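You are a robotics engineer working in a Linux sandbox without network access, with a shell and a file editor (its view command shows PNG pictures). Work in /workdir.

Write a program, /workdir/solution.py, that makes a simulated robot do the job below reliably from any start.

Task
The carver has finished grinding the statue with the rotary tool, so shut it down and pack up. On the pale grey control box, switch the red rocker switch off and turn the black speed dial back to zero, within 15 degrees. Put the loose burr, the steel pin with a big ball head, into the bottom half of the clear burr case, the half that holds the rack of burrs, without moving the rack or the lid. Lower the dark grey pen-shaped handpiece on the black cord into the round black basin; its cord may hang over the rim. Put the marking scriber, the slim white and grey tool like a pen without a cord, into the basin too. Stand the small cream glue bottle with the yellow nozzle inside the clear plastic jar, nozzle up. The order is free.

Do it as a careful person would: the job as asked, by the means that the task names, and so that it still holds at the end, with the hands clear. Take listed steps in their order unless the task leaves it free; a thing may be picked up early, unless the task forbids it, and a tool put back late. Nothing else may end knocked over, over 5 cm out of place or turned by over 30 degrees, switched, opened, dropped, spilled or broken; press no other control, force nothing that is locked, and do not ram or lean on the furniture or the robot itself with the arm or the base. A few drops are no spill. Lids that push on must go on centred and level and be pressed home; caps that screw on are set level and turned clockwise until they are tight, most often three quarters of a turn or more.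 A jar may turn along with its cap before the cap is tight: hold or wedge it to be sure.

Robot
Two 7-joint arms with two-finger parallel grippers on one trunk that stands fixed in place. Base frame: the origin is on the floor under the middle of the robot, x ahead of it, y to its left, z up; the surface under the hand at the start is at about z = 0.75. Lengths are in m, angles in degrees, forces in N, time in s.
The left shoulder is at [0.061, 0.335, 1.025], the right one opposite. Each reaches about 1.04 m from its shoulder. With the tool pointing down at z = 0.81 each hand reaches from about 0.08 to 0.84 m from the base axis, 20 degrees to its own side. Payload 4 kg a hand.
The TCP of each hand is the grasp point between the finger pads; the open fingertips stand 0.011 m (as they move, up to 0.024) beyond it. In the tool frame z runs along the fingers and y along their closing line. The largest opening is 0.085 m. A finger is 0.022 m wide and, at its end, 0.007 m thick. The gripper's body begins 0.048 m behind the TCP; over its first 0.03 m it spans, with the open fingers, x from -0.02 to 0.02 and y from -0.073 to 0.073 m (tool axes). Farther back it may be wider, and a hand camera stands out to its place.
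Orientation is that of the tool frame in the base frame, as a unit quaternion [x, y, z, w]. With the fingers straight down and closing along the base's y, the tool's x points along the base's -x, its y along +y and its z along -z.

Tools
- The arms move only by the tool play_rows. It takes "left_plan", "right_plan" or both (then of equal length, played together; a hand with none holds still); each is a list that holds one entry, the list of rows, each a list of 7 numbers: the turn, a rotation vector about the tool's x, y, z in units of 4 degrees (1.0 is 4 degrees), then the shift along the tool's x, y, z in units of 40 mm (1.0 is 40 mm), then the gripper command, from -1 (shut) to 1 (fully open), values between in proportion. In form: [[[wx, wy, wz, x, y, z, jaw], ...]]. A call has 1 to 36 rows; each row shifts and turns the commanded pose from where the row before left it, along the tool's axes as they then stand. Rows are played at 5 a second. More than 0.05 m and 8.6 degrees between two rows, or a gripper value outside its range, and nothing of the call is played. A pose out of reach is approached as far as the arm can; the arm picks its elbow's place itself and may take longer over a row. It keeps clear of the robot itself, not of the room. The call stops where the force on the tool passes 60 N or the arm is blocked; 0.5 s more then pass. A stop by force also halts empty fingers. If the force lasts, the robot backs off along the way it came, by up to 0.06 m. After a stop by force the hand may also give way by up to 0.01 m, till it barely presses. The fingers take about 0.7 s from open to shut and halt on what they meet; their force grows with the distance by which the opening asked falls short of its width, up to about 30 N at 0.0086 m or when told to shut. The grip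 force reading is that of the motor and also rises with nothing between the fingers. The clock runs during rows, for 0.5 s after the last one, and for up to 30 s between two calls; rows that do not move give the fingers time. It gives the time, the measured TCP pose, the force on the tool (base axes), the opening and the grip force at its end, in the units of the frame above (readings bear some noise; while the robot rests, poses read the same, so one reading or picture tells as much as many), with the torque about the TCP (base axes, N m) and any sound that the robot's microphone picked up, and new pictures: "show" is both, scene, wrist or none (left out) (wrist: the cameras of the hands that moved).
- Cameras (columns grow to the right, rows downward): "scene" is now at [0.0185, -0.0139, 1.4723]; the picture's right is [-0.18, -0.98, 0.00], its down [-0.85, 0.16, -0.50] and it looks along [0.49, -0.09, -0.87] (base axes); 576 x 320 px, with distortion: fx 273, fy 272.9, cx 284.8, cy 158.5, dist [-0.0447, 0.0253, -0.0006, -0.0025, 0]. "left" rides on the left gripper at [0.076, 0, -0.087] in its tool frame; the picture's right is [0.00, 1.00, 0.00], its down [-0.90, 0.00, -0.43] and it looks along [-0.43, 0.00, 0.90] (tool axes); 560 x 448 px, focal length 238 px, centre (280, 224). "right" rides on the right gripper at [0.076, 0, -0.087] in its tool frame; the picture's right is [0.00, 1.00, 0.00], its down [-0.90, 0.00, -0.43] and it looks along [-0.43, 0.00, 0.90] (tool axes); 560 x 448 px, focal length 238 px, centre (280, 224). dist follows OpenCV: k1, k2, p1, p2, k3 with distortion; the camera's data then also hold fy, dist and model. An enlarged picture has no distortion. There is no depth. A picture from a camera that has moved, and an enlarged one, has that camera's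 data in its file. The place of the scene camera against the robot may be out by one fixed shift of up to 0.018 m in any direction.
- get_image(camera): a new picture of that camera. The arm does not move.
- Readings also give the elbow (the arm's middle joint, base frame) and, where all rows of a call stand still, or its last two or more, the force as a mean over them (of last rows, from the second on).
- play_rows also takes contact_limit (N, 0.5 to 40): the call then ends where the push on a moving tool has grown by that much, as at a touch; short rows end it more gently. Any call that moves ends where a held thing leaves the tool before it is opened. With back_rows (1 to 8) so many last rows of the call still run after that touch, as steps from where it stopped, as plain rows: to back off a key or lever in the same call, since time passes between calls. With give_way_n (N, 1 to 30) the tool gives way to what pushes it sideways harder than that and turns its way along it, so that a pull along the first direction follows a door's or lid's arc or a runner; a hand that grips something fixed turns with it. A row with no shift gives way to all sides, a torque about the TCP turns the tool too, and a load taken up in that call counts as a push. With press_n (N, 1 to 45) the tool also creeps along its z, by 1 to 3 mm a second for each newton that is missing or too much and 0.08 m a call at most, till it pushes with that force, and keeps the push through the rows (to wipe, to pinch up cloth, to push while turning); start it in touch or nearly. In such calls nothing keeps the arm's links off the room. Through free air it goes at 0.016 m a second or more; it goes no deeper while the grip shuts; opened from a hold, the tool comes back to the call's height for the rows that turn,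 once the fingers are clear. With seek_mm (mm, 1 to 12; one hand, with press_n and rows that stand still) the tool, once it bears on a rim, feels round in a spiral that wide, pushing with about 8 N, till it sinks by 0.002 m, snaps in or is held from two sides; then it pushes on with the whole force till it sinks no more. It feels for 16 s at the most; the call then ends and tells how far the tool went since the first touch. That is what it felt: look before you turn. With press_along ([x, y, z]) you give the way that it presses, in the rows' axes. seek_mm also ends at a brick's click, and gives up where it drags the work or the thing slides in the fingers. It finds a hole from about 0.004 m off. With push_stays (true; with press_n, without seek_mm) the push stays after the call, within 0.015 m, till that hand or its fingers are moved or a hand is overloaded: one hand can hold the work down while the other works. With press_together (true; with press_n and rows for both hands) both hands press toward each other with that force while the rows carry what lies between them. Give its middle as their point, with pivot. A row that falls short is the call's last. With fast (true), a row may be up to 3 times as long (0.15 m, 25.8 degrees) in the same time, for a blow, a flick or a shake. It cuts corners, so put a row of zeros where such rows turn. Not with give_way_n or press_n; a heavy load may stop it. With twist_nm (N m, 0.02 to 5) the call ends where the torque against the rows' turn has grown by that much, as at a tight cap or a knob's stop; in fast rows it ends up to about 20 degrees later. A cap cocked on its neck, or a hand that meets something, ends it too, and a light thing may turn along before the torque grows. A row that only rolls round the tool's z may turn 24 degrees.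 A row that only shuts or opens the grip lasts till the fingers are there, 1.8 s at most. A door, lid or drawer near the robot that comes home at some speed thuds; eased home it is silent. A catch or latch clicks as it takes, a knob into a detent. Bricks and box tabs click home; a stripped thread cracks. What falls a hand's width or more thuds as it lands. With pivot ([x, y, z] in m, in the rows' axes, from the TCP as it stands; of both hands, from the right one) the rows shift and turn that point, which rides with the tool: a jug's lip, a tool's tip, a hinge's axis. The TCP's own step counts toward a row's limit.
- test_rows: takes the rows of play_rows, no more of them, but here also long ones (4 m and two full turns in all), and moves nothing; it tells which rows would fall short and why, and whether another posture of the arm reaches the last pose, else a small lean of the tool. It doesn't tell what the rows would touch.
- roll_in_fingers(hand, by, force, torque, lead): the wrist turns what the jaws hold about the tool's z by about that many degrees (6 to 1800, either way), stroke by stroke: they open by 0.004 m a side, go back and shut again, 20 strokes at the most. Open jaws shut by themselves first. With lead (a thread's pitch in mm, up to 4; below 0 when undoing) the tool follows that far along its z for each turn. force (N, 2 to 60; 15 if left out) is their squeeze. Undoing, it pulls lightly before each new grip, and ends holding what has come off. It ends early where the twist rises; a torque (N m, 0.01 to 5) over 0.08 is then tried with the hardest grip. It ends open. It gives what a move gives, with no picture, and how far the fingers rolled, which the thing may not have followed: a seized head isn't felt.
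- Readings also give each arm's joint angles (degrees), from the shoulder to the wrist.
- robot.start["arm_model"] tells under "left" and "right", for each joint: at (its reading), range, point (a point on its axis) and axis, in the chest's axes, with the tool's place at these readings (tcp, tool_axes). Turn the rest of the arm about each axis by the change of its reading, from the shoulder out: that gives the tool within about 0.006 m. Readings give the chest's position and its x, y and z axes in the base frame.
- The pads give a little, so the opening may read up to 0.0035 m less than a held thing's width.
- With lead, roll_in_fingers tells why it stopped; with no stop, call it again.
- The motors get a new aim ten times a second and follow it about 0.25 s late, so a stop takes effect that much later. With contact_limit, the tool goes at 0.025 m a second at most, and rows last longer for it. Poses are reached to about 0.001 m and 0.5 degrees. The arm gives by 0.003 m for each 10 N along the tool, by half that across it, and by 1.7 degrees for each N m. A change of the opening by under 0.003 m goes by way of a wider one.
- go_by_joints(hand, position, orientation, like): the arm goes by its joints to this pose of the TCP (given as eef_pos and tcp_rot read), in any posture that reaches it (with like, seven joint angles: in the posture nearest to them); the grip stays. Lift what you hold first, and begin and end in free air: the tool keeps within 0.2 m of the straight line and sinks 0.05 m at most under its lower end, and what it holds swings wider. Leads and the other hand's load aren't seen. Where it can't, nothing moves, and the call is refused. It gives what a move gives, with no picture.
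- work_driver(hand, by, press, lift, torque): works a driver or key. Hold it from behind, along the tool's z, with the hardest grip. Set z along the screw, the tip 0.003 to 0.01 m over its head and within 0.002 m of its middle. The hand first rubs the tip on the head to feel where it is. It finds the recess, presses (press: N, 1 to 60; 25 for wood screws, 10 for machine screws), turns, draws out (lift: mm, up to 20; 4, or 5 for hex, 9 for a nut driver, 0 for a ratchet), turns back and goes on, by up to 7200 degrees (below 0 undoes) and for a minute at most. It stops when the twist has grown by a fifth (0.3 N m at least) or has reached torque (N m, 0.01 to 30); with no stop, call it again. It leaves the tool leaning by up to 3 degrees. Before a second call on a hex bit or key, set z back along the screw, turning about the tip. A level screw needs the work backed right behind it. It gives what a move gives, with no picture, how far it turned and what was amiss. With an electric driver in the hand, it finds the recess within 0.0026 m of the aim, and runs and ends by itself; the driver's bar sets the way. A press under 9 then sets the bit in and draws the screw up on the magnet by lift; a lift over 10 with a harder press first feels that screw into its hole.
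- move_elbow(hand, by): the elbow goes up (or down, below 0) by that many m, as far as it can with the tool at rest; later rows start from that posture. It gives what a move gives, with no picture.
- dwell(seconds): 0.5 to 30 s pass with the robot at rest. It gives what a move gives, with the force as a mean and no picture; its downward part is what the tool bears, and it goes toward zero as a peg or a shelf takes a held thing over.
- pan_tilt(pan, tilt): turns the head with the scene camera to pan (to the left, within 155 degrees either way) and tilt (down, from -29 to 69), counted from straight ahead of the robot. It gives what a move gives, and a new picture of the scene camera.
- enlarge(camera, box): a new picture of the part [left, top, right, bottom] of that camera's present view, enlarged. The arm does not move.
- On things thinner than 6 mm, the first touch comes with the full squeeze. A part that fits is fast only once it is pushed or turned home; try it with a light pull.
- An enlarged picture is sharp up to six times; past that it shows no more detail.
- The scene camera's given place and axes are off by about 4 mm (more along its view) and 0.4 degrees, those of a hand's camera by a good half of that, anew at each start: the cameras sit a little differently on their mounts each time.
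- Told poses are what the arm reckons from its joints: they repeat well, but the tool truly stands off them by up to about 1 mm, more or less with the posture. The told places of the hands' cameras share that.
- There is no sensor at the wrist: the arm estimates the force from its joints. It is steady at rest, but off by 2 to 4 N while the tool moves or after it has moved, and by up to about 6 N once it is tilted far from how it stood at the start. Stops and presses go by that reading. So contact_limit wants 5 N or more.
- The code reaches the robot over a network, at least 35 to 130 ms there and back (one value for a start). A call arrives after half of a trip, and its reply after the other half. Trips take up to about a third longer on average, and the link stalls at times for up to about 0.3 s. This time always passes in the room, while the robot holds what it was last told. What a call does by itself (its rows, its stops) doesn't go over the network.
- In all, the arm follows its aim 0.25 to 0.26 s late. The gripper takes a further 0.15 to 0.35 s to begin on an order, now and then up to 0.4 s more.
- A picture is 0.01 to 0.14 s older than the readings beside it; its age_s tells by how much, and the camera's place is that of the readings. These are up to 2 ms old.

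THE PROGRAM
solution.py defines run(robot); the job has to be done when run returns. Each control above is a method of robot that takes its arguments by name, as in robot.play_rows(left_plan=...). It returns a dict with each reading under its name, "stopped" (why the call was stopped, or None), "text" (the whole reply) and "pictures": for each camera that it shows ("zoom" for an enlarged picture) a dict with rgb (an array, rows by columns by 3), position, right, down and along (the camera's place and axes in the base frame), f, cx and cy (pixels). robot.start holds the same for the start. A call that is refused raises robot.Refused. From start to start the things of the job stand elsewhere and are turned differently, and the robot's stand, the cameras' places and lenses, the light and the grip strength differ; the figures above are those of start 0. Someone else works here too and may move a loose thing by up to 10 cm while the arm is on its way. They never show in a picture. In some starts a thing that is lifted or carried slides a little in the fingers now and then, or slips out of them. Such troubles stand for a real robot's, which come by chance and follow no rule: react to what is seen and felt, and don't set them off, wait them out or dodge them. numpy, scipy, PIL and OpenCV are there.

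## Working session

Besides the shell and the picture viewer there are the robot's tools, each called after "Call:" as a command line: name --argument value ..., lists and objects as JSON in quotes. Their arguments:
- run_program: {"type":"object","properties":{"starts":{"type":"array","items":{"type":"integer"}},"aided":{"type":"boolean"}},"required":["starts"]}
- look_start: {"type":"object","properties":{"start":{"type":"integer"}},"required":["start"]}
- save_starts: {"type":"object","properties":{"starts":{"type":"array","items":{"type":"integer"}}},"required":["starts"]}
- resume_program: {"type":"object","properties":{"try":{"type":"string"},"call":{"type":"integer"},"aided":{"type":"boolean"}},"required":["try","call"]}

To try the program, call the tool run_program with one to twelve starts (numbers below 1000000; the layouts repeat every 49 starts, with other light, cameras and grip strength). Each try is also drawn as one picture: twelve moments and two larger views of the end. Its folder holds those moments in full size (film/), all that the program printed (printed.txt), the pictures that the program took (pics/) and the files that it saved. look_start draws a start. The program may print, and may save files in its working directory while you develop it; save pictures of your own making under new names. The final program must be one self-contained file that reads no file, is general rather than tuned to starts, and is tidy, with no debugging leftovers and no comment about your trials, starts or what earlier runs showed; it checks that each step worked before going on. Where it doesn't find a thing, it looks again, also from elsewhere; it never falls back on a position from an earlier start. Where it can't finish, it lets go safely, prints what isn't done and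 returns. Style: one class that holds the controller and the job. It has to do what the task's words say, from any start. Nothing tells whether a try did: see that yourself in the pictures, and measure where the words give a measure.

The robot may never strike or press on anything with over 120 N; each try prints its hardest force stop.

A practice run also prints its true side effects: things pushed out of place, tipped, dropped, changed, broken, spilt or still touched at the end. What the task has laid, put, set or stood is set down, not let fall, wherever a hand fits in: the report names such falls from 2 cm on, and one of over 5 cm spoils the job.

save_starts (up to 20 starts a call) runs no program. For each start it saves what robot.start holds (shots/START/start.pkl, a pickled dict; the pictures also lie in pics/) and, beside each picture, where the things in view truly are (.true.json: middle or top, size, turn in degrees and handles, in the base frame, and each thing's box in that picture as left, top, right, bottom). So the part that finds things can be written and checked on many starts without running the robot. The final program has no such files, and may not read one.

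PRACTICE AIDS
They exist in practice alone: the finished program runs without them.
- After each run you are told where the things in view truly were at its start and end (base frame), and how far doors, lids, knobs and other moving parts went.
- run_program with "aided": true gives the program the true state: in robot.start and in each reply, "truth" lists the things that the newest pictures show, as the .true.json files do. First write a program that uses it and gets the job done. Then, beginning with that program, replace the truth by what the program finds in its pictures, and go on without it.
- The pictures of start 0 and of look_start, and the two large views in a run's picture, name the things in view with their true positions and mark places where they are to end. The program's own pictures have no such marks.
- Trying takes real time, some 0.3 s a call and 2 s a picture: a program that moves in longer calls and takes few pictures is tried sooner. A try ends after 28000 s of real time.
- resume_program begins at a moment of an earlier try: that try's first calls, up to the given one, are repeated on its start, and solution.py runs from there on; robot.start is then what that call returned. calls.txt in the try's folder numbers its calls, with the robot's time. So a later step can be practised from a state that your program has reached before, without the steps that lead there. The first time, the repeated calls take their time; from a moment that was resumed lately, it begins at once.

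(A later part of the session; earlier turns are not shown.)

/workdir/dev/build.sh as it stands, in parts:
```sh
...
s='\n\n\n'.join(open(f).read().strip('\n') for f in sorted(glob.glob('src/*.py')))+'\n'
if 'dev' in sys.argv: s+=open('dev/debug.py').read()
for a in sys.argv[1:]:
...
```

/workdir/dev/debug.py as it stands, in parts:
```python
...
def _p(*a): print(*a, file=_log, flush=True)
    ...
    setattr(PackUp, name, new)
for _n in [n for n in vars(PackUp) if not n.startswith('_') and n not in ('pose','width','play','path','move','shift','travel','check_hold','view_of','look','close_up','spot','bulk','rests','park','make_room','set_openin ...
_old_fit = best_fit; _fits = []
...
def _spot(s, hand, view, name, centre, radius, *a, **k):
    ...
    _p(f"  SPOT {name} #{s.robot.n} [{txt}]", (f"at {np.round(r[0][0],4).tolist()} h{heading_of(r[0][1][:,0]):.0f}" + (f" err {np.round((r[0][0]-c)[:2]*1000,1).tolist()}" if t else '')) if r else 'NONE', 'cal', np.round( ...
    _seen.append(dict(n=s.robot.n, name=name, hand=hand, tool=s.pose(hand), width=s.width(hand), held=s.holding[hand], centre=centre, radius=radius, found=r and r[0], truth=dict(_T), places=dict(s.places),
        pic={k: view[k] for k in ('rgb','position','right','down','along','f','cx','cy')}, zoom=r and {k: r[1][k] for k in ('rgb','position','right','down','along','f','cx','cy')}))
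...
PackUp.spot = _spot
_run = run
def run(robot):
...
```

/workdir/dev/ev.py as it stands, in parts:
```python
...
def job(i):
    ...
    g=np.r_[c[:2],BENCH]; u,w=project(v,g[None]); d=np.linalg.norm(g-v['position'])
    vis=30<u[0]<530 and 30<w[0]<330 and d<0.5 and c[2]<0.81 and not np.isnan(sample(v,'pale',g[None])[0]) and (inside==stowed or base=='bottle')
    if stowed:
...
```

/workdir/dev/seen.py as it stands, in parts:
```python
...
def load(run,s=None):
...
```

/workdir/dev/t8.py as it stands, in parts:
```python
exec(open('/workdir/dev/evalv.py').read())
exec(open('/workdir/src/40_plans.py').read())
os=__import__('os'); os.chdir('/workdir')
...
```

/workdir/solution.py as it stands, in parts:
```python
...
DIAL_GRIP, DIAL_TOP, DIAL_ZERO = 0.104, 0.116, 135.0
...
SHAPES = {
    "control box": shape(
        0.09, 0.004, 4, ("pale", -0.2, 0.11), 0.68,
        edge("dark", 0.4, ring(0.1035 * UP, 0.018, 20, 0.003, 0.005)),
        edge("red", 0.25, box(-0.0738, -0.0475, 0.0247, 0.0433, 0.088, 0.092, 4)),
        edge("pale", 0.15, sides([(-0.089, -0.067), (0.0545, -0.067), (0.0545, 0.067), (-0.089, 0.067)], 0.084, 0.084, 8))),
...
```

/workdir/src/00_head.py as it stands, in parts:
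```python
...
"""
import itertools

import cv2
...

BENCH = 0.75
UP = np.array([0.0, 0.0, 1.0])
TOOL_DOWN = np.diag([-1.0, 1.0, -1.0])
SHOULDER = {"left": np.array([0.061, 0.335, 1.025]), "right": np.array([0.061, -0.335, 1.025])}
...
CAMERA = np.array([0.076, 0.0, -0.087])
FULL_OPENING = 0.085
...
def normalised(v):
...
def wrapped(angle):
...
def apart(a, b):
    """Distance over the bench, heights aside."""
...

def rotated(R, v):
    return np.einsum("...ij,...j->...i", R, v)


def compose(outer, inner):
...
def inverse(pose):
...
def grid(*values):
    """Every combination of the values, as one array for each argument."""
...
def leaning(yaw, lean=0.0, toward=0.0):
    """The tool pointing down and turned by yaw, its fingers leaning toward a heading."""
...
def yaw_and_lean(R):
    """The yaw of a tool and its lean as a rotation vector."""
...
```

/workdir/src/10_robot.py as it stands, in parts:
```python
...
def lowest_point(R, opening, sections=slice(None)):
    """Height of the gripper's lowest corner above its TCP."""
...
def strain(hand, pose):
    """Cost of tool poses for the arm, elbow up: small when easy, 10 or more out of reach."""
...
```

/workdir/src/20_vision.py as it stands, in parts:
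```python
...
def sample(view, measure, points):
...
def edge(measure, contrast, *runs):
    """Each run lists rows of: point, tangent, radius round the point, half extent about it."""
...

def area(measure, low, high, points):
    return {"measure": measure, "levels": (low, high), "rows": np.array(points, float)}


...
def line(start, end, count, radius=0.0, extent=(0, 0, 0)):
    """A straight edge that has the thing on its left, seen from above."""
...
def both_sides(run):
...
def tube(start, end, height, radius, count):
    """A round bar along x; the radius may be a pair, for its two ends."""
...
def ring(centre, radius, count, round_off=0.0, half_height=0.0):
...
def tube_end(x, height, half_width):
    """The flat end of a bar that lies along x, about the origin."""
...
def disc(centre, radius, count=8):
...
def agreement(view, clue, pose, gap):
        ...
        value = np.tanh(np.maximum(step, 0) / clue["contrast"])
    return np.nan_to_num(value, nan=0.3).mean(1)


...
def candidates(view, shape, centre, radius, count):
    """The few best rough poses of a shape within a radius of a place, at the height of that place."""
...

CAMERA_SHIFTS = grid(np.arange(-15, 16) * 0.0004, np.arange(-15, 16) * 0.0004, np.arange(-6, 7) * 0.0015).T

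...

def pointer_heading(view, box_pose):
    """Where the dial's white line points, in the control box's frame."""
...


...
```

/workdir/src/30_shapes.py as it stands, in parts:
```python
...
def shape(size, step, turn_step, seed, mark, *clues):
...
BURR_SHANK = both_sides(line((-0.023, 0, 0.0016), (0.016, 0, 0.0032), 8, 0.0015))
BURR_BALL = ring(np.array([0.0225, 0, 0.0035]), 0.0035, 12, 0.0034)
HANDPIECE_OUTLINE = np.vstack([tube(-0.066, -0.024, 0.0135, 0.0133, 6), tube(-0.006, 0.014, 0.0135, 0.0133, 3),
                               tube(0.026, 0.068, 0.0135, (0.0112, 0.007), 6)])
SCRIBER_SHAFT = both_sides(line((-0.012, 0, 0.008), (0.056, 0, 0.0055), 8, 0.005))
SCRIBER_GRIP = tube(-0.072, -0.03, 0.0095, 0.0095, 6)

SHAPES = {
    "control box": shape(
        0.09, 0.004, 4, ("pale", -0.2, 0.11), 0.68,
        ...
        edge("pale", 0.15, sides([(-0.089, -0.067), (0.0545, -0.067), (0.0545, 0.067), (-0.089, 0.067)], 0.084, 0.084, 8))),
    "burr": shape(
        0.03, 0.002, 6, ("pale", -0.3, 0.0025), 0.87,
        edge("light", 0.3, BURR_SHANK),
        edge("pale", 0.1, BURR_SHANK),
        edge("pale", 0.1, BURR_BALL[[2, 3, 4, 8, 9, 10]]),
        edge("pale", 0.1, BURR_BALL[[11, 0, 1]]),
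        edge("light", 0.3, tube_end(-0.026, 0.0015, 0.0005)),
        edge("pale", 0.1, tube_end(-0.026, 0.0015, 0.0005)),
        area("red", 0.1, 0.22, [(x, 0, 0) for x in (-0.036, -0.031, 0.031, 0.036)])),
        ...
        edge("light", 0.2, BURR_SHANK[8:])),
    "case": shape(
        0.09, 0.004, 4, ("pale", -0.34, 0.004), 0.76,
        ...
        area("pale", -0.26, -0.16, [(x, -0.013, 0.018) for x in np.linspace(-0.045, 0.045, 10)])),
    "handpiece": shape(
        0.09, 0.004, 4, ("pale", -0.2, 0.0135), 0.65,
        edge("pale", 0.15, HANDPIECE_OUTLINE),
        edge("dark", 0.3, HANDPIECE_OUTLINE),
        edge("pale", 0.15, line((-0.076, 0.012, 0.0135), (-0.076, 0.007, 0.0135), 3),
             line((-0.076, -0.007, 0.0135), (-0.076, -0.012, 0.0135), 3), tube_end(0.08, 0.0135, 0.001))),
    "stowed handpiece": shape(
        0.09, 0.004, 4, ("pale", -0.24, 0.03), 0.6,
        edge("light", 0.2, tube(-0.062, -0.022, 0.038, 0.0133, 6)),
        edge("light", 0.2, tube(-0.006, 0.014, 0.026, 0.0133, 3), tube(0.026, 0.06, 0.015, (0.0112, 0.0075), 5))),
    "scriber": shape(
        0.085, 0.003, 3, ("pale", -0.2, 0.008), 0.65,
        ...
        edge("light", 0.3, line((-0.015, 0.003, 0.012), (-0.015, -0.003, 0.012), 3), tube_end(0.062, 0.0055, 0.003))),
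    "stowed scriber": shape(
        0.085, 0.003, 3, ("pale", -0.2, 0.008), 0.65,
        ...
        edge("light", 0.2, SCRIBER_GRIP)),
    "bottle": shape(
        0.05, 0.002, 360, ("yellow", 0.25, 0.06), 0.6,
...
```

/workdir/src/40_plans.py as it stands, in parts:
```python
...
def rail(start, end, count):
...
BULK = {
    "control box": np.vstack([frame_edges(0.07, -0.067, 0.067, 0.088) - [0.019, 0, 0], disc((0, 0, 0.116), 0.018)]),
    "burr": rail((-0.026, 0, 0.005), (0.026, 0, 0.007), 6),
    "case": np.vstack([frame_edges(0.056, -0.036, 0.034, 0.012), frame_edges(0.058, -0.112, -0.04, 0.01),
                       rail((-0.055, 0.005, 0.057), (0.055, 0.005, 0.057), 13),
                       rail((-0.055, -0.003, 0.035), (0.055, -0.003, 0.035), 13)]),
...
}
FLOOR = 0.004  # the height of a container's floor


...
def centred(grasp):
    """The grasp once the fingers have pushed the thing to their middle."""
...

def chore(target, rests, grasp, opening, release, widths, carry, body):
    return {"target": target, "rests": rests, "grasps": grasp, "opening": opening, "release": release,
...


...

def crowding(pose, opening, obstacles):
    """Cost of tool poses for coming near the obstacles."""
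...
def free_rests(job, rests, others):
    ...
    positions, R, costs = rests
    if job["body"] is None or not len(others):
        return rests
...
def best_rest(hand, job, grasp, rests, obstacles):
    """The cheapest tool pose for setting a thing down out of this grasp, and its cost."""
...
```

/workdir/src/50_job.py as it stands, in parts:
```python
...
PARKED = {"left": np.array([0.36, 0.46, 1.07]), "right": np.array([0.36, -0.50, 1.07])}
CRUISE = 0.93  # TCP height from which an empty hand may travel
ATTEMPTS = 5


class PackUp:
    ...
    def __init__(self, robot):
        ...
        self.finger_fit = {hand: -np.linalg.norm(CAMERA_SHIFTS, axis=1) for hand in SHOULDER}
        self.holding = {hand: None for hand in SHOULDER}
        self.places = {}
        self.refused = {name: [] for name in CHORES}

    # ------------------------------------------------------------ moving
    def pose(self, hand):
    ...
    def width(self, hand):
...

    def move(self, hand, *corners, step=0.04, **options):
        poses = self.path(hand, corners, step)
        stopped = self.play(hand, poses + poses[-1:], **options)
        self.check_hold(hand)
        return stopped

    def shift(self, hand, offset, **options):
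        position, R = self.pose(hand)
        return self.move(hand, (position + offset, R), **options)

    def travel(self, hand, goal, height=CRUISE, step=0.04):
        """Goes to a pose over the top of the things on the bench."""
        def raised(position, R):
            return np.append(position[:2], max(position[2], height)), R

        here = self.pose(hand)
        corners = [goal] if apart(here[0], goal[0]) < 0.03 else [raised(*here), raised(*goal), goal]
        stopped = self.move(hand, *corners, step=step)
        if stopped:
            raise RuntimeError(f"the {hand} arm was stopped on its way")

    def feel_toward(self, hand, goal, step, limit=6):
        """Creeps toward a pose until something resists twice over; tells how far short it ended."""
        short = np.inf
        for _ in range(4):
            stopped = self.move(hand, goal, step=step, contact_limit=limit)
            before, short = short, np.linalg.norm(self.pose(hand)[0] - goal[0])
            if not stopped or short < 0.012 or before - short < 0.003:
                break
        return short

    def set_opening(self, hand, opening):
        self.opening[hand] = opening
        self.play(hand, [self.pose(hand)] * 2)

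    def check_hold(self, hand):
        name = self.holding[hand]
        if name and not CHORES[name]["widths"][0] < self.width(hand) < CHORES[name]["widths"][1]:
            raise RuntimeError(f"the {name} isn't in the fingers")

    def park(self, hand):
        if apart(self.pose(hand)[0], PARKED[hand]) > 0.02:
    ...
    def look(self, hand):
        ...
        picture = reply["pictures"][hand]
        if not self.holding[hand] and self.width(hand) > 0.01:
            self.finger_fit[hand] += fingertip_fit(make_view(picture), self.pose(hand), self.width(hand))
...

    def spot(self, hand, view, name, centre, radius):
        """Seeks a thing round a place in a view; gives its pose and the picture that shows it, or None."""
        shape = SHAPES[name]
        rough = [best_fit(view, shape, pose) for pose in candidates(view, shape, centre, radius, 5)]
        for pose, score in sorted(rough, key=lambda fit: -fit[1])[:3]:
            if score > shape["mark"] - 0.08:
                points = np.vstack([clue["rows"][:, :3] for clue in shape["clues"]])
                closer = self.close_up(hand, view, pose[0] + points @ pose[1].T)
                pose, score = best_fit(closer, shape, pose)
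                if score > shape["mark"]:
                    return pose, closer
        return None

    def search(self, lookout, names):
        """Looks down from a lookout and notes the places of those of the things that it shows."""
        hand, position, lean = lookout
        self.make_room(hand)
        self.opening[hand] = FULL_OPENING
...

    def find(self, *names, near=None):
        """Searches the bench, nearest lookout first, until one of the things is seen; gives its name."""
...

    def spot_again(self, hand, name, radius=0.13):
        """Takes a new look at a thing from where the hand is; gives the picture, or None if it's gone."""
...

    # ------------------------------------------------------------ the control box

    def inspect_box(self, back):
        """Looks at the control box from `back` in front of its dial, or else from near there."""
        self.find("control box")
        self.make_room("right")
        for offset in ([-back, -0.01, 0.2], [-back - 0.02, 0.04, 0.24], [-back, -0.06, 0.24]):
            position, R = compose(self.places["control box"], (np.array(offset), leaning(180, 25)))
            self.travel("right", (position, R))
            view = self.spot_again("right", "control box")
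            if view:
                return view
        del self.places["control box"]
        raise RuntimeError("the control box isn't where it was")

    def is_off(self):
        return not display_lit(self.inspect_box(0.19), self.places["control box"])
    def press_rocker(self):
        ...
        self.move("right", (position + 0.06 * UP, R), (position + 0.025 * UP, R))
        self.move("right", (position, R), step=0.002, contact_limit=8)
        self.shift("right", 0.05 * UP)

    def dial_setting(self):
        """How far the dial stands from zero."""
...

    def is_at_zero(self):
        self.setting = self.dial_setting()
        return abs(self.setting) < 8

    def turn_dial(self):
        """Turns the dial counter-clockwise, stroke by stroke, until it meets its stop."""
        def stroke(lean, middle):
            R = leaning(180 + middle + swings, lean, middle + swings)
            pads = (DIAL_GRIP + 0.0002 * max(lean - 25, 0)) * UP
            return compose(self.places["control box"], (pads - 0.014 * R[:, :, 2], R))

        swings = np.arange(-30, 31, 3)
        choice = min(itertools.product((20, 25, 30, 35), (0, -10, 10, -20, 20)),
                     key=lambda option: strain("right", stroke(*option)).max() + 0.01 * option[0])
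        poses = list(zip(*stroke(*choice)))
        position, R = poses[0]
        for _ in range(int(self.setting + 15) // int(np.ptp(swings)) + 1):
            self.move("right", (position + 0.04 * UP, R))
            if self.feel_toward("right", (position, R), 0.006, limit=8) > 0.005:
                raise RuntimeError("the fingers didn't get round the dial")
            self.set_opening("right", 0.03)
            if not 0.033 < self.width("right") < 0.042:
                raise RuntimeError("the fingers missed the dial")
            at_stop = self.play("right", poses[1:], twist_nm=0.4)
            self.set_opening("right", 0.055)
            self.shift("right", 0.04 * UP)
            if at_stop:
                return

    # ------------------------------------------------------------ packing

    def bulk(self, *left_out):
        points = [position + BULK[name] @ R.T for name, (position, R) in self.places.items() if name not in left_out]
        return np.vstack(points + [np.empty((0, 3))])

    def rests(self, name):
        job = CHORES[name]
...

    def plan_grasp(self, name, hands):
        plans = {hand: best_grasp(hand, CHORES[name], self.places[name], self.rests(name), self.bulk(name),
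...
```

View /workdir/view/a.png

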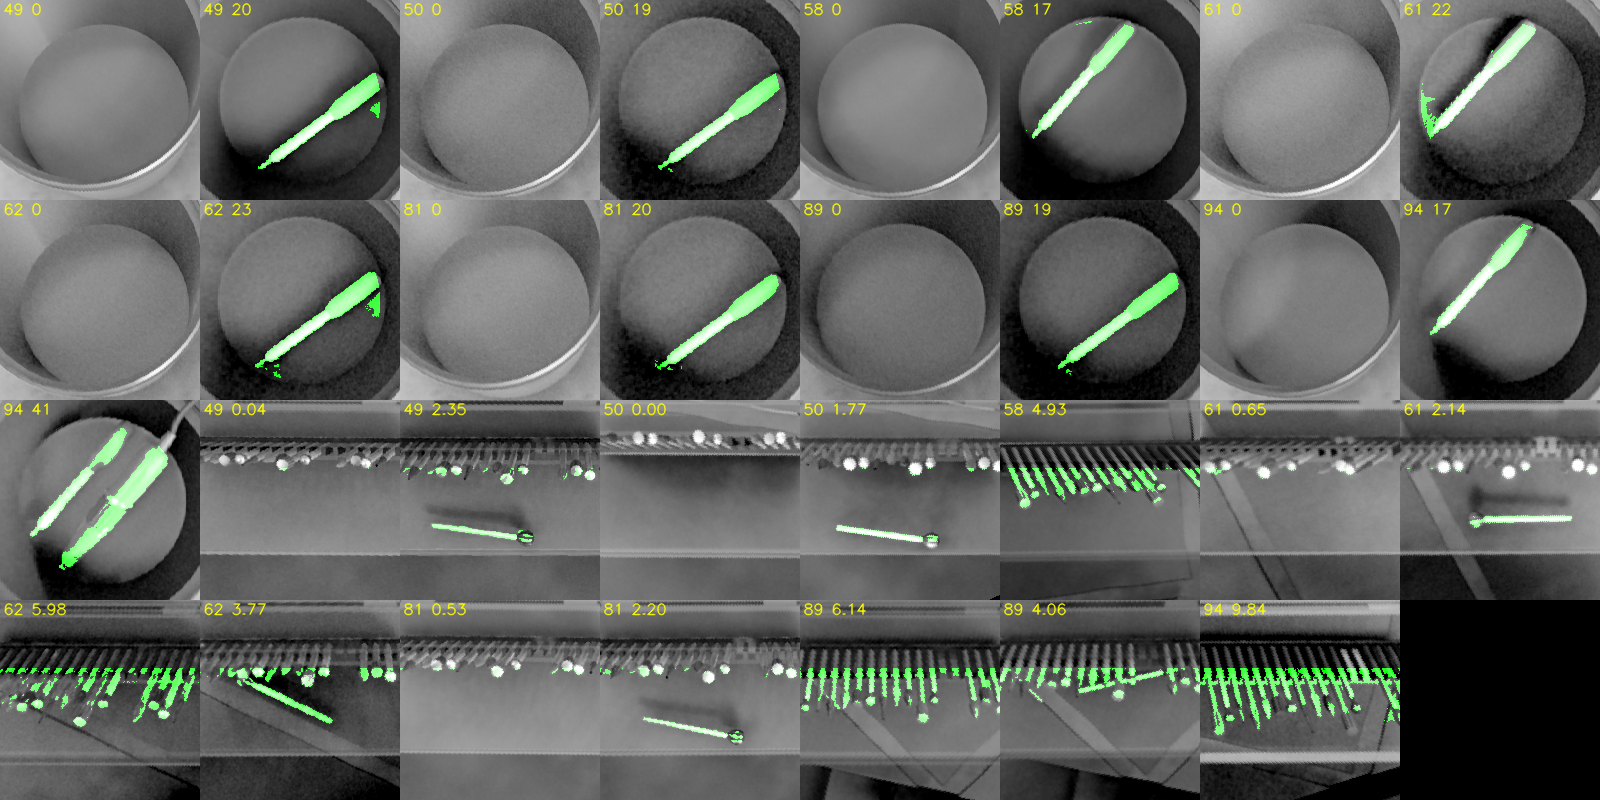

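View /workdir/view/burr.png

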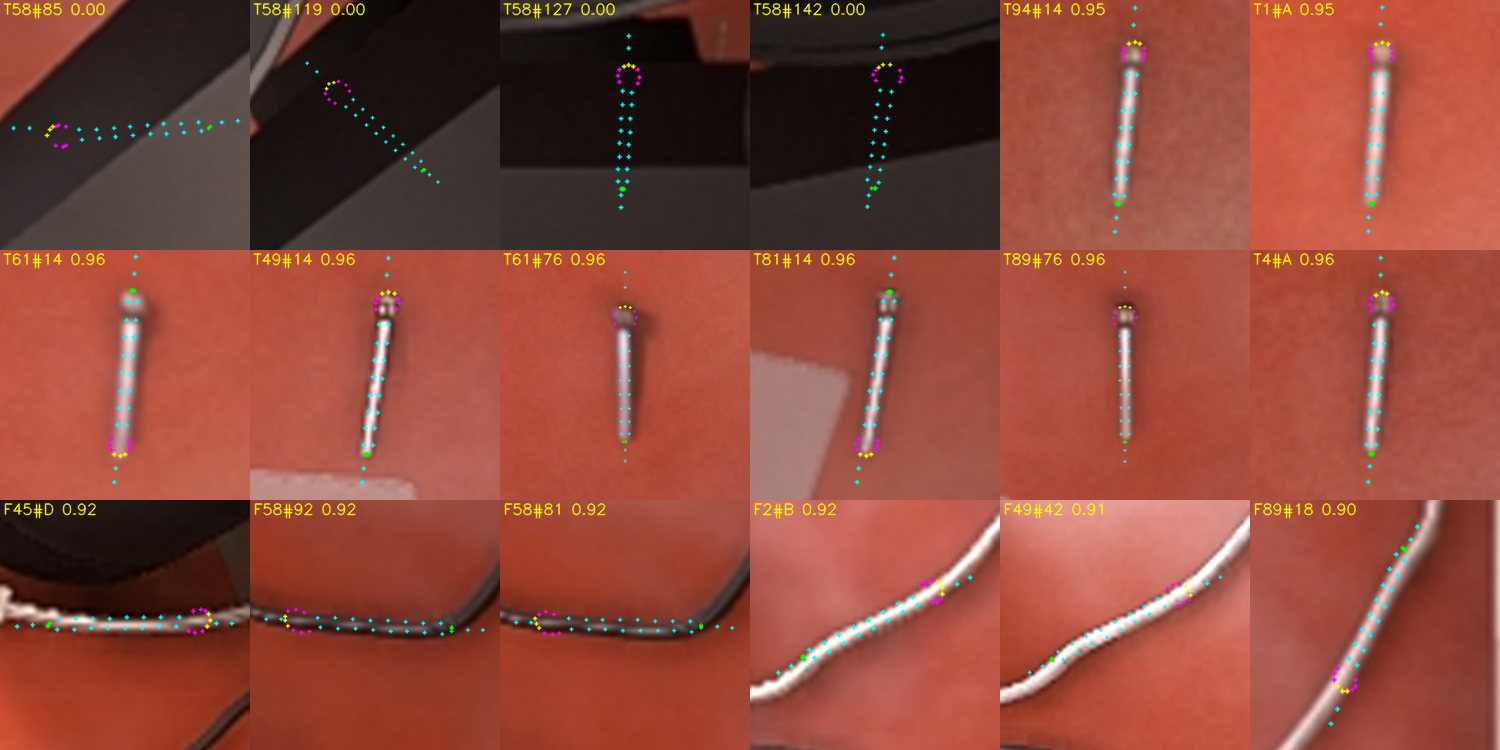

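```bash
cd /workdir; tail -n 12 view/ev1.txt; pgrep -f ev.py | wc -l
```

```text
  F2#B 0.92 [0.98 0.94 0.99 0.76 0.92 0.84 1.  ]
handpiece 307 pictures; true 71 [0.   0.   0.   0.   0.   0.   0.   0.35 0.35 0.37 0.37 0.38] median 0.57 | false [0.72 0.63 0.61 0.59 0.59 0.59 0.58 0.57]
  T49#96 0.00 [0.11 0.96 0.24] [0. 0.]
  T50#91 0.00 [0.14 0.97 0.17] [0. 0.]
  T61#96 0.00 [0.13 0.95 0.05] [0. 0.]
  T62#81 0.00 [0.12 0.96 0.23] [0. 0.]
  T89#113 0.00 [0.05 0.97 0.16] [0. 0.]
  T89#118 0.00 [0.06 0.97 0.21] [0. 0.]
  F89#18 0.72 [0.6  0.85 0.72]
  F40#B 0.63 [0.57 0.72 0.6 ]
  F94#122 0.61 [0.4  0.66 0.85]
  F58#21 0.59 [0.47 0.58 0.77]
0
```

```bash
cd /workdir && python3 - <<'EOF'
p='src/20_vision.py'; s=open(p).read()
s=s.replace('''def area(measure, low, high, points):
    return {"measure": measure, "levels": (low, high), "rows": np.array(points, float)}
''','''def area(measure, low, high, points, everywhere=False):
    return {"measure": measure, "levels": (low, high), "rows": np.array(points, float), "everywhere": everywhere}
''')
s=s.replace('''    return np.nan_to_num(value, nan=0.3).mean(1)
''','''    value = np.nan_to_num(value, nan=0.3)
    return value.min(1) if clue.get("everywhere") else value.mean(1)
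''')
s=s.replace('''def pointer_heading(''','''def litter(view, pose, low, high, width):
    """The area that light things narrower than `width` cover within bounds on a container's floor."""
    step = width / 20
    x, y = np.meshgrid(*[np.arange(a - width, b + width, step) for a, b in zip(low, high)])
    floor = pose[0] + np.stack([x, y, FLOOR + width / 3 + 0 * x], -1) @ pose[1].T
    light = np.nan_to_num(sample(view, "light", floor)).astype(np.float32)
    ridges = cv2.morphologyEx(light, cv2.MORPH_TOPHAT, cv2.getStructuringElement(cv2.MORPH_ELLIPSE, (21, 21)))
    return (ridges[20:-20, 20:-20] > 0.35).sum() * step ** 2


def pointer_heading(''')
open(p,'w').write(s)
p='src/30_shapes.py'; s=open(p).read()
old=s[s.index('    "burr": shape('):s.index('    "case": shape(')]
new='''    "burr": shape(
        0.03, 0.002, 6, ("pale", -0.3, 0.0025), 0.85,
        edge("light", 0.45, BURR_SHANK),
        edge("pale", 0.1, BURR_SHANK),
        edge("pale", 0.1, ring(np.array([0.0225, 0, 0.0035]), 0.0035, 12, 0.0034)[np.r_[0:5, 8:12]]),
        edge("light", 0.3, tube_end(-0.026, 0.0015, 0.0005)),
        area("red", 0.02, 0.16, [(x, y, 0.002) for x in (-0.032, 0.032) for y in np.linspace(-0.009, 0.009, 13)], True)),
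'''
s=s.replace(old,new)
s=s.replace('BURR_BALL = ring(np.array([0.0225, 0, 0.0035]), 0.0035, 12, 0.0034)\n','')
old=s[s.index('    "handpiece": shape('):s.index('    "scriber": shape(')]
new='''    "handpiece": shape(
        0.09, 0.004, 4, ("pale", -0.2, 0.0135), 0.65,
        edge("pale", 0.15, HANDPIECE_OUTLINE[HANDPIECE_OUTLINE[:, 3] > 0]),
        edge("pale", 0.15, HANDPIECE_OUTLINE[HANDPIECE_OUTLINE[:, 3] < 0]),
        edge("dark", 0.3, HANDPIECE_OUTLINE),
        edge("pale", 0.15, line((-0.076, 0.012, 0.0135), (-0.076, 0.007, 0.0135), 3),
             line((-0.076, -0.007, 0.0135), (-0.076, -0.012, 0.0135), 3), tube_end(0.08, 0.0135, 0.001))),
'''
s=s.replace(old,new)
old=s[s.index('    "stowed scriber": shape('):s.index('    "bottle": shape(')]
s=s.replace(old,'')
old=s[s.index('SCRIBER_SHAFT = '):s.index('\nSHAPES = {')]
s=s.replace(old,'')
s=s.replace('SCRIBER_SHAFT','both_sides(line((-0.012, 0, 0.008), (0.056, 0, 0.0055), 8, 0.005))').replace('SCRIBER_GRIP','tube(-0.072, -0.03, 0.0095, 0.0095, 6)')
open(p,'w').write(s)
p='dev/ev.py'; s=open(p).read()
s=s.replace("and c[2]<0.81 and","and 0.74<c[2]<0.81 and (base!='handpiece' or abs(wrapped(yaw_and_lean(e['tool'][1])[0]-180))<35) and")
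open(p,'w').write(s)
p='src/40_plans.py'; s=open(p).read()
s=s.replace("FLOOR = 0.004  # the height of a container's floor\n","")
open(p,'w').write(s)
p='src/00_head.py'; s=open(p).read()
s=s.replace("BENCH = 0.75\n","BENCH = 0.75\nFLOOR = 0.004  # the height of a container's floor above the bench\n")
open(p,'w').write(s)
EOF
cd dev; (for n in burr handpiece case "control box" basin scriber jar bottle; do python3 ev.py "$n"; done > /workdir/view/ev1.txt 2>&1 &) ; sleep 5; echo started
```

```text
started
```

```bash
cd /workdir; cut -c1-200 runs/010_start89/log.txt | grep -v 'get_image\|enlarge' | awk '/>set_down right burr/{p=1} />stow scriber/{p=0} p' | grep -v '^>feel\|^>find\|^<find' | head -20; python3 - <<'EOF'
import pickle
L=pickle.load(open('/workdir/runs/010_start89/seen.pkl','rb'))
for e in L:
    if e['name']=='case': print(e['n'],e['truth']['burr case_top'],e['truth']['burr rack']['now'],e['truth']['round burr'])
EOF
ls runs/010_start89/film; cat view/ev1.txt
```

```text
>set_down right burr [327s]
  #82 t=131.8 r15 [0.2934, -0.2391, 0.8837] y-106 l28 F[-0.1, -1.0, 0.0] w0.0028 g31.4 q[15, 17, -50, 142, 56, 51, -36] 
>spot_again right case [336s]
  SPOT case #84 [0.91* 0.54 0.74* 0.55* 0.52 z0.91*] at [0.3303, -0.2169, 0.75] h78 err [-1.7, -0.9] cal [-2.0, -1.6, 0.0]
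  #85 t=134.6 r5 [0.2743, -0.1664, 0.8613] y-104 l28 F[-0.9, -0.4, 0.2] w0.0028 g32.2 q[31, 29, -49, 135, 58, 59, -49] 
  #86 t=137.7 r9 [0.297, -0.1826, 0.8111] y-105 l29 F[0.3, 0.1, 0.2] w0.0028 g31.6 q[33, 37, -41, 139, 72, 54, -61] 
<feel_toward 0.0009272679560059085
  #87 t=140.0 r9 [0.3049, -0.1905, 0.7901] y-105 l28 F[-0.3, -0.9, -0.5] w0.0028 g31.4 q[32, 41, -38, 140, 78, 53, -65] 
<feel_toward 0.0008625417851652172
  #88 t=141.5 r2 [0.3051, -0.1905, 0.7903] y-105 l28 F[0.0, -1.3, -0.7] w0.006 g0.0 q[32, 41, -38, 140, 78, 53, -65] 
  #89 t=144.2 r11 [0.2624, -0.1565, 0.8908] y-105 l28 F[0.4, -1.6, 1.3] w0.006 g0.1 q[30, 24, -52, 132, 50, 62, -43] 
>after burr [370s]
  #90 t=147.8 r15 [0.2897, -0.2162, 0.9608] y-180 l0 F[-0.6, -0.5, 1.3] w0.0601 g0.1 q[-10, 0, -37, 124, 1, 56, -27] 
>spot_again right case [375s]
  SPOT case #92 [0.90* 0.71* 0.63* 0.58 0.55 z0.89*] at [0.3294, -0.2157, 0.75] h79 err [0.4, -0.7] cal [-2.0, -1.6, 0.0]
14 {'name': 'burr case', 'top': [0.332, -0.216, 0.754], 'size': [0.11, 0.068], 'yaw': 77.0} 72.1 {'name': 'round burr', 'centre': [0.486, -0.34, 0.753], 'size': [0.007, 0.007, 0.052], 'yaw': -90.0, 'tilt': 87, 'foot_top_z': [0.747, 0.758]}
84 {'name': 'burr case', 'top': [0.332, -0.216, 0.754], 'size': [0.11, 0.068], 'yaw': 77.0} 72.1 {'name': 'round burr', 'centre': [0.303, -0.244, 0.863], 'size': [0.007, 0.007, 0.052], 'yaw': -14.0, 'tilt': 88, 'foot_top_z': [0.857, 0.869]}
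92 {'name': 'burr case', 'top': [0.329, -0.215, 0.754], 'size': [0.11, 0.068], 'yaw': 78.0} 72.1 {'name': 'round burr', 'centre': [0.333, -0.201, 0.757], 'size': [0.007, 0.007, 0.052], 'yaw': -24.0, 'tilt': 87, 'foot_top_z': [0.751, 0.762]}
00_0s.png
01_21s.png
02_41s.png
03_57s.png
04_73s.png
05_96s.png
06_109s.png
07_132s.png
08_156s.png
09_186s.png
10_225s.png
11_256s.png
```

```bash
cd /workdir && cp -r src /tmp/src_before && python3 - <<'EOF'
p='src/50_job.py'; s=open(p).read()

s=s.replace('''CRUISE = 0.93  # TCP height from which an empty hand may travel
ATTEMPTS = 5
''','''CRUISE = 0.155  # how high over the bench an empty hand travels
ATTEMPTS = 6
''')

s=s.replace('''        self.holding = {hand: None for hand in SHOULDER}
        self.places = {}
        self.refused = {name: [] for name in CHORES}
''','''        self.loads = {}  # by hand: what it holds, the grasp, the width and the tool's pose at the pick
        self.places = {}
        self.last_seen = {name: LOOKOUTS[number][1] for name, number in FIRST_LOOKOUT.items()}
        self.let_go = set()  # things that have left the fingers and may be in their containers
        self.refused = {name: [] for name in CHORES}
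        self.litter = {"case": 0.0, "basin": 0.0}
        self.presses = 0
        self.setting = 0.0
''')

old=s[s.index('    def move(self'):s.index('    def feel_toward')]
new='''    def move(self, hand, *corners, step=0.04, **options):
        """Moves along straight stretches; tells why it was stopped, if it was."""
        poses = self.path(hand, corners, step)
        stopped = self.play(hand, poses + poses[-1:], **options)
        self.check_hold(hand)
        return stopped

    def shift(self, hand, offset, **options):
        position, R = self.pose(hand)
        return self.move(hand, (position + offset, R), **options)

    def safe_height(self, hand, R):
        """The TCP height at which a hand and its load pass over the things on the bench."""
        lowest = lowest_point(R, self.width(hand))
        if hand not in self.loads:
            return BENCH + CRUISE - lowest
        name, grasp = self.loads[hand]["name"], self.loads[hand]["grasp"]
        underside = (BULK[name] * [1, 1, 0] - grasp[0]) @ grasp[1] @ R.T
        return BENCH + CHORES[name]["carry"] - min(lowest, underside[:, 2].min())

    def travel(self, hand, goal):
        """Goes to a pose over the top of the things on the bench."""
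        here = self.pose(hand)
        height = max(self.safe_height(hand, R) for _, R in (here, goal))
        corners = [(np.append(position[:2], max(position[2], height)), R) for position, R in (here, goal)]
        if apart(here[0], goal[0]) < 0.03 and turn_between(here[1], goal[1]) < 20:
            corners = []
        if self.move(hand, *corners, goal, step=0.025 if hand in self.loads else 0.04):
            raise RuntimeError(f"the {hand} arm was stopped on its way")

'''
s=s.replace(old,new)

old=s[s.index('    def feel_toward'):s.index('    def park')]
new='''    def feel_toward(self, hand, goal, step, limit=6):
        """Creeps toward a pose until something resists twice over; tells how far short it ended."""
        short = np.inf
        for _ in range(4):
            stopped = self.move(hand, goal, step=step, contact_limit=limit)
            before, short = short, np.linalg.norm(self.pose(hand)[0] - goal[0])
            if not stopped or short < 0.006 or before - short < 0.003:
                break
        return short

    def set_opening(self, hand, opening):
        self.opening[hand] = opening
        self.play(hand, [self.pose(hand)] * 2)

    def check_hold(self, hand):
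        load = self.loads.get(hand)
        if load and (self.width(hand) < 0.001 or abs(self.width(hand) - load["width"]) > 0.005):
            raise RuntimeError(f"the {load['name']} has slipped")

'''
s=s.replace(old,new)

s=s.replace("if not self.holding[hand] and self.width(hand) > 0.01:","if hand not in self.loads and self.width(hand) > 0.01:")

old=s[s.index('    def spot(self'):s.index('    def search(self')]
new='''    def spot(self, hand, view, name, centre, radius):
        """Seeks a thing round a place in a view; gives its pose and the picture that shows it, or None.

        Less evidence will do for a thing that is just where it was seen before."""
        shape, known = SHAPES[name], self.places.get(name)
        rough = candidates(view, shape, centre, radius, 5) + ([(np.append(known[0][:2], centre[2]), known[1])] if known else [])
        for pose, score in sorted((best_fit(view, shape, pose) for pose in rough), key=lambda fit: -fit[1])[:3]:
            mark = shape["mark"] - (0.08 if known and is_near(shape, pose, known, 0.006) else 0)
            if score > mark - 0.08:
                points = np.vstack([clue["rows"][:, :3] for clue in shape["clues"]])
                closer = self.close_up(hand, view, pose[0] + points @ pose[1].T)
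                pose, score = best_fit(closer, shape, pose)
                if score > mark:
                    return pose, closer
        return None

'''
s=s.replace(old,new)

old=s[s.index('    def find(self'):s.index('    def spot_again')]
new='''    def find(self, *names):
        """Searches the bench, nearest lookout first, until one of the things is seen; gives its name."""
        lookouts = sorted(LOOKOUTS, key=lambda lookout: apart(lookout[1], self.last_seen[names[0]]))
        while not any(name in self.places for name in names):
            if not lookouts:
                raise RuntimeError(f"the {names[0]} can't be found")
            self.search(lookouts.pop(0), names)
        return next(name for name in names if name in self.places)

    def forget(self, name):
        if name in self.places:
            self.last_seen[name] = self.places.pop(name)[0]

'''
s=s.replace(old,new)

s=s.replace('''    # ------------------------------------------------------------ the control box
''','''    def look_down_on(self, hand, name, yaw=180, sight=-UP):
        """Brings the camera over a thing, higher each time that it isn't seen there; gives the picture."""
        self.make_room(hand)
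        for distance in (0.25, 0.31, 0.37, 0.31):
            centre = self.places[name][0]
            position, R = vantage(hand, centre, distance, yaw, sight)
            rise = max(self.safe_height(hand, R) - position[2], 0)
            self.travel(hand, (position + rise * sight / sight[2], R))
            view = self.spot_again(hand, name)
            if view and apart(self.places[name][0], centre) < 0.03:
                return view
        self.forget(name)
        raise RuntimeError(f"the {name} isn't where it was")

    # ------------------------------------------------------------ the control box
''')

old=s[s.index('    def inspect_box'):s.index('    def is_off')]
new='''    def inspect_box(self, back):
        """Looks at the control box from `back` in front of its dial, or else from near there."""
        self.find("control box")
        self.make_room("right")
        for offset in ([-back, 0.01, 0.22], [-back - 0.02, 0.05, 0.25], [-back, -0.05, 0.25]):
            self.travel("right", compose(self.places["control box"], (np.array(offset), leaning(180, 25))))
            view = self.spot_again("right", "control box")
            if view:
                return view
        self.forget("control box")
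        raise RuntimeError("the control box isn't where it was")

'''
s=s.replace(old,new)

s=s.replace('''        self.move("right", (position, R), step=0.002, contact_limit=8)
''','''        self.move("right", (position, R), step=0.002, contact_limit=min(12 + 3 * self.presses, 21))
        self.presses += 1
''')

old=s[s.index('    def dial_setting'):s.index('    # ------------------------------------------------------------ packing')]
new='''    def is_at_zero(self):
        self.opening["right"] = 0.055
        self.inspect_box(0.07)
        box_pose = self.places["control box"]
        view = self.close_up("right", self.look("right"), box_pose[0] + disc((0, 0, DIAL_TOP), 0.022))
        self.setting = (DIAL_ZERO - pointer_heading(view, box_pose) + 45) % 360 - 45
        return abs(self.setting) < 7

    def turn_dial(self):
        """Turns the dial counter-clockwise by its setting, stroke by stroke, or until it meets its stop."""
        def stroke(lean, middle):
            R = leaning(180 + middle + swings, lean, middle + swings)
            pads = (DIAL_GRIP + 0.0002 * max(lean - 25, 0)) * UP
            return compose(self.places["control box"], (pads - 0.014 * R[:, :, 2], R))

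        angle = abs(self.setting) + 3
        count = int(np.ceil(angle / 60))
        swings = np.linspace(-0.5, 0.5, int(angle / count / 3) + 2) * angle / count
        choice = min(itertools.product((20, 25, 30, 35), (0, -10, 10, -20, 20)),
                     key=lambda option: strain("right", stroke(*option)).max() + 0.01 * option[0])
        poses = list(zip(*stroke(*choice)))
        position, R = poses[0]
        for _ in range(count):
            self.move("right", (position + 0.04 * UP, R))
            if self.feel_toward("right", (position, R), 0.006, limit=8) > 0.005:
                raise RuntimeError("the fingers didn't get round the dial")
            self.set_opening("right", 0.03)
            if not 0.033 < self.width("right") < 0.042:
                raise RuntimeError("the fingers missed the dial")
            at_stop = self.play("right", poses[1:], twist_nm=0.4)
            self.set_opening("right", 0.055)
            self.shift("right", 0.04 * UP)
            if at_stop:
                return

'''
s=s.replace(old,new)

old=s[s.index('    def plan_grasp'):]
new='''    def plan_grasp(self, name):
        plans = {hand: best_grasp(hand, CHORES[name], self.places[name], self.rests(name), self.bulk(name),
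                                  self.refused[name]) for hand in SHOULDER}
        usual = LOOKOUTS[FIRST_LOOKOUT[name]][0]
        hand = min(plans, key=lambda hand: plans[hand][0] + (hand != usual))
        if plans[hand][0] > 40:
            raise RuntimeError(f"the {name} can't be got at")
        return hand, plans[hand][1]

    def plan_rest(self, hand):
        name, grasp = self.loads[hand]["name"], self.loads[hand]["grasp"]
        cost, pose = best_rest(hand, CHORES[name], grasp, self.rests(name), self.bulk(name))
        if cost > 25:
            raise RuntimeError(f"the {name} can't be set down out of this grasp")
        return pose

    def hover_over(self, name):
        """Brings an open hand over a thing until a fresh look shows it there; gives hand and grasp."""
        for _ in range(4):
            hand, grasp = self.plan_grasp(name)
            expected = self.places[name]
            position, R = compose(expected, grasp)
            self.make_room(hand)
            self.opening[hand] = CHORES[name]["opening"]
            self.travel(hand, (position - 0.12 * R[:, 2], R))
            if not self.spot_again(hand, name):
                self.look_down_on(hand, name)
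            if is_near(SHAPES[name], self.places[name], expected, 0.008):
                return hand, grasp
        raise RuntimeError(f"the {name} keeps moving")

    def pick(self, name):
        """Takes a thing off the bench; gives the hand that holds it."""
        hand, grasp = self.hover_over(name)
        position, R = compose(self.places[name], grasp)
        self.travel(hand, (position - 0.09 * R[:, 2], R))
        self.feel_toward(hand, (position - 0.012 * R[:, 2], R), 0.008)
        onto_bench = 0.003 * UP if name == "burr" else 0
        if self.feel_toward(hand, (position - onto_bench, R), 0.003, limit=5) > 0.006:
            self.refused[name].append(grasp[1])
            raise RuntimeError(f"something is in the way of taking the {name}")
        self.set_opening(hand, 0.0)
        if not CHORES[name]["widths"][0] < self.width(hand) < CHORES[name]["widths"][1]:
            raise RuntimeError(f"the fingers missed the {name}")
        self.loads[hand] = {"name": name, "width": self.width(hand), "origin": self.pose(hand),
                            "grasp": centred(compose(inverse(self.places[name]), self.pose(hand)))}
        self.shift(hand, (self.safe_height(hand, R) - position[2]) * UP, step=0.015)
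        return hand

    def lower(self, hand, goal, way_in, beyond):
        """Lowers the load to a pose, and on until it rests; tells how far short of the pose it ended."""
        position, R = goal
        height = max(self.safe_height(hand, R) - position[2], 0.05)
        self.travel(hand, (position - height * way_in, R))
        self.feel_toward(hand, (position - 0.02 * way_in, R), 0.008)
        self.feel_toward(hand, (position + beyond * way_in, R), 0.003, limit=5)
        return self.pose(hand)[0][2] - position[2]

    def release(self, hand):
        """Opens the fingers a little and notes where the load now lies."""
        load = self.loads.pop(hand)
        self.places[load["name"]] = compose(self.pose(hand), inverse(load["grasp"]))
        self.set_opening(hand, CHORES[load["name"]]["release"])

    def set_down(self, hand):
        """Carries the load to its place, lowers it until it rests and lets go."""
        name = self.loads[hand]["name"]
        job = CHORES[name]
        for _ in range(2):
            if job["target"] != name:
                self.look_down_on(hand, job["target"], yaw_and_lean(self.plan_rest(hand)[1])[0])
            position, R = self.plan_rest(hand)
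            way_in, beyond = (R[:, 2] / -R[2, 2], 0) if name == "burr" else (-UP, 0.015)
            short = self.lower(hand, (position, R), way_in, beyond)
            if short < job["leeway"]:
                self.release(hand)
            self.shift(hand, -max(0.1 - short, 0.02) * way_in, step=0.012)
            if hand not in self.loads:
                return
        self.refused[name].append(self.loads[hand]["grasp"][1])
        raise RuntimeError(f"something is in the way of setting the {name} down")

    def stow(self, name):
        """Takes a thing to its container; a fallen bottle is first stood up on the bench."""
        self.find(CHORES[name]["target"])
        if name in self.let_go:
            self.let_go.remove(name)
            self.forget(name)
        if self.find(name, *["fallen bottle"] * (name == "bottle")) == "fallen bottle":
            self.set_down(self.pick("fallen bottle"))
            self.last_seen[name] = self.places.pop("fallen bottle")[0]
            self.find(name)
        self.set_down(self.pick(name))
        self.let_go.add(name)

    def is_stowed(self, name):
        """Looks into the thing's container, once the thing has been in the fingers."""
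        if name not in self.let_go:
            return False
        target, hand = CHORES[name]["target"], LOOKOUTS[FIRST_LOOKOUT[name]][0]
        self.find(target)
        self.opening[hand] = 0.06
        under_rack = -0.35 * self.places[target][1][:, 1] * (target == "case")
        view = self.look_down_on(hand, target, sight=normalised(under_rack - UP))
        if target == "jar":
            found = self.spot(hand, view, "bottle", self.places["jar"][0] + FLOOR * UP, 0.025)
            return bool(found) and apart(found[0][0], self.places["jar"][0]) < 0.025
        covered = litter(view, self.places[target], *FLOORS[target])
        if covered < self.litter[target] + CHORES[name]["covers"]:
            return False
        self.litter[target] = covered
        return True

    # ------------------------------------------------------------ mishaps and the whole job

    def put_back(self, hand):
        """Sets the load down where it was taken from."""
        load = self.loads[hand]
        load["width"] = self.width(hand)
        self.shift(hand, 0.03 * UP, step=0.015)
        self.lower(hand, load["origin"], -UP, 0.015)
        self.release(hand)

    def recover(self):
        """Gets both hands empty, and clear of the bench."""
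        for hand in SHOULDER:
            if hand in self.loads and self.width(hand) > 0.001:
                with contextlib.suppress(RuntimeError, self.robot.Refused):
                    self.put_back(hand)
            if hand in self.loads:
                name = self.loads[hand]["name"]
                self.release(hand)
                self.forget(name)
                self.let_go.add(name)
            if self.width(hand) > self.opening[hand] + 0.002:
                self.set_opening(hand, min(self.width(hand) + 0.012, FULL_OPENING))
            position, R = self.pose(hand)
            rise = self.safe_height(hand, R) - position[2]
            if rise > 0.005:
                self.shift(hand, rise * normalised(UP - R[:, 2]), step=0.015)

    def attempt(self, step):
        """Runs a step and gives its result, or None after clearing up a mishap."""
        try:
            return step()
        except (RuntimeError, self.robot.Refused) as mishap:
            print(f"Mishap: {mishap}.")
            with contextlib.suppress(RuntimeError, self.robot.Refused):
                self.recover()
        return None

    def see_to(self, is_done, do):
        """Repeats a step until a look shows it done; tells whether it is."""
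        for _ in range(ATTEMPTS):
            done = self.attempt(is_done)
            if done:
                return True
            if done is not None:
                self.attempt(do)
        return bool(self.attempt(is_done))

    def run(self):
        steps = {"switch the control box off": (self.is_off, self.press_rocker),
                 "turn the dial to zero": (self.is_at_zero, self.turn_dial)}
        for name in ("burr", "scriber", "handpiece", "bottle"):
            steps[f"put the {name} into the {CHORES[name]['target']}"] = (
                functools.partial(self.is_stowed, name), functools.partial(self.stow, name))
        self.attempt(self.survey)
        left_over = [words for words, step in steps.items() if not self.see_to(*step)]
        for hand in SHOULDER:
            self.attempt(functools.partial(self.park, hand))
        print("Not done: " + "; ".join(left_over) + "." if left_over else "All done.")


def run(robot):
    PackUp(robot).run()
'''
s=s.replace(old,new)
open(p,'w').write(s)

p='src/00_head.py'; s=open(p).read()
s=s.replace("import itertools\n","import contextlib\nimport functools\nimport itertools\n")
s=s.replace('''def rotated(R, v):''','''def turn_between(a, b):
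    return np.degrees(Rotation.from_matrix(a.T @ b).magnitude())


def rotated(R, v):''')
open(p,'w').write(s)

p='src/10_robot.py'; s=open(p).read()
s=s.rstrip('\n')+'''


def vantage(hand, point, distance, yaw, sight):
    """An easy tool pose near a yaw whose camera sees a point from a distance, along about `sight`."""
    yaws, lean, toward = grid(np.arange(0, 360, 15), [0, 10, 20, 30], np.arange(0, 360, 45))
    R = leaning(yaws, lean, toward)
    rays = R @ normalised(np.array([-0.12, 0, 1]))
    positions = point - distance * rays - R @ CAMERA
    costs = strain(hand, (positions, R)) + 25 * ((rays - sight) ** 2).sum(1) + (wrapped(yaws - yaw) / 60) ** 2
    best = np.argmin(costs + (lean / 25) ** 2)
    return positions[best], R[best]
'''
open(p,'w').write(s)

p='src/20_vision.py'; s=open(p).read()
s=s.replace('''CAMERA_SHIFTS = ''','''def is_near(shape, pose, other, reach):
    """Whether two poses of a shape agree within `reach` at its middle and twice that at its ends."""
    swing = np.radians(turn_between(pose[1], other[1])) * shape["size"] * (shape["turn"] < 360)
    return apart(pose[0], other[0]) < reach and swing < 2 * reach


CAMERA_SHIFTS = ''',1)
open(p,'w').write(s)

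p='src/40_plans.py'; s=open(p).read()
old=s[s.index('def chore('):s.index('def crowding(')]
new='''# For each thing: its container, its rests there and its grasps; the fingers' opening before the
# pick and after the set-down; the widths that a good grip reads; how high over the bench it is
# carried; how far short a set-down may end; the area that it covers at least; points along it.
PITCHES = [0, -12, 12, -24, 24, -34, 34]
CHORES = {
    "burr": dict(
        target="case", rests=rests_in_case,
        grasps=grasps([0, 180], PITCHES[:5], [-0.002, 0.005, -0.011], [0, -0.003, 0.003], 0, 0, 0.014, 0.0003),
        opening=0.014, release=0.007, widths=(0.0012, 0.0075), carry=0.085, leeway=0.005, covers=0.00006),
    "scriber": dict(
        target="basin", rests=rests_for_scriber,
        grasps=grasps([0, 180], PITCHES, [-0.032], [0, -0.007, 0.007], 0.0095, 0.007, 0.045, 0.003),
        opening=0.045, release=0.03, widths=(0.008, 0.023), carry=0.112, leeway=0.03, covers=0.0008,
        body=rail((-0.07, 0, 0.01), (0.06, 0, 0.01), 8)),
    "handpiece": dict(
        target="basin", rests=rests_for_handpiece,
        grasps=grasps([0, 180], PITCHES, [-0.034], [0, -0.007, 0.007], 0.0135, 0.008, 0.055, 0.004),
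        opening=0.055, release=0.042, widths=(0.02, 0.033), carry=0.112, leeway=0.03, covers=0.0008,
        body=rail((-0.07, 0, 0.014), (0.06, 0, 0.014), 8)),
    "bottle": dict(
        target="jar", rests=rests_in_jar,
        grasps=grasps(np.arange(0, 360, 15), [0, -9, 9, -18, 18, -27, 27], [0], [0], 0.054, 0, 0.04, 0),
        opening=0.04, release=0.026, widths=(0.015, 0.024), carry=0.12, leeway=0.016),
    "fallen bottle": dict(
        target="fallen bottle", rests=rests_on_bench,
        grasps=grasps([0, 180], [0, -25, 25, -40, 40], [-0.03], [0], 0.0175, 0.01, 0.06, 0.003),
        opening=0.06, release=0.055, widths=(0.027, 0.04), carry=0.11, leeway=0.016,
        body=rail((-0.05, 0, 0.0175), (0.03, 0, 0.0175), 4)),
}
# The part of a container's floor in which a thing is looked for, and the width that it stays under.
FLOORS = {"case": ((-0.05, -0.008), (0.05, 0.031), 0.0055), "basin": ((-0.062, -0.062), (0.062, 0.062), 0.037)}


'''
s=s.replace(old,new)
s=s.replace('if job["body"] is None or not len(others):','if "body" not in job or not len(others):')
open(p,'w').write(s)

p='dev/debug.py'; s=open(p).read()
s=s.replace("held=s.holding[hand]","held=s.loads.get(hand,{}).get('name')").replace("'run','search','plan_grasp')","'run','search','plan_grasp','safe_height','plan_rest','attempt','see_to','find','forget','spot_again','inspect_box','feel_toward','release')")
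s=s.replace("_run = run","""_old_litter = litter
def litter(*a):
    r = _old_litter(*a); _p(f"  LITTER {r*1e4:.2f}"); return r
_old_ph = pointer_heading
def pointer_heading(*a):
    r = _old_ph(*a); _p(f"  DIAL {(DIAL_ZERO - r + 45) % 360 - 45:.1f}"); return r
_old_bg = best_grasp
def best_grasp(hand, *a):
    r = _old_bg(hand, *a); _p(f"  PLAN {hand} {r[0]:.1f}"); return r
_run = run""")
open(p,'w').write(s)
EOF
dev/build.sh dev; python3 -m pyflakes solution.py 2>/dev/null | head; cat view/ev1.txt
```

```text
1209 lines
```

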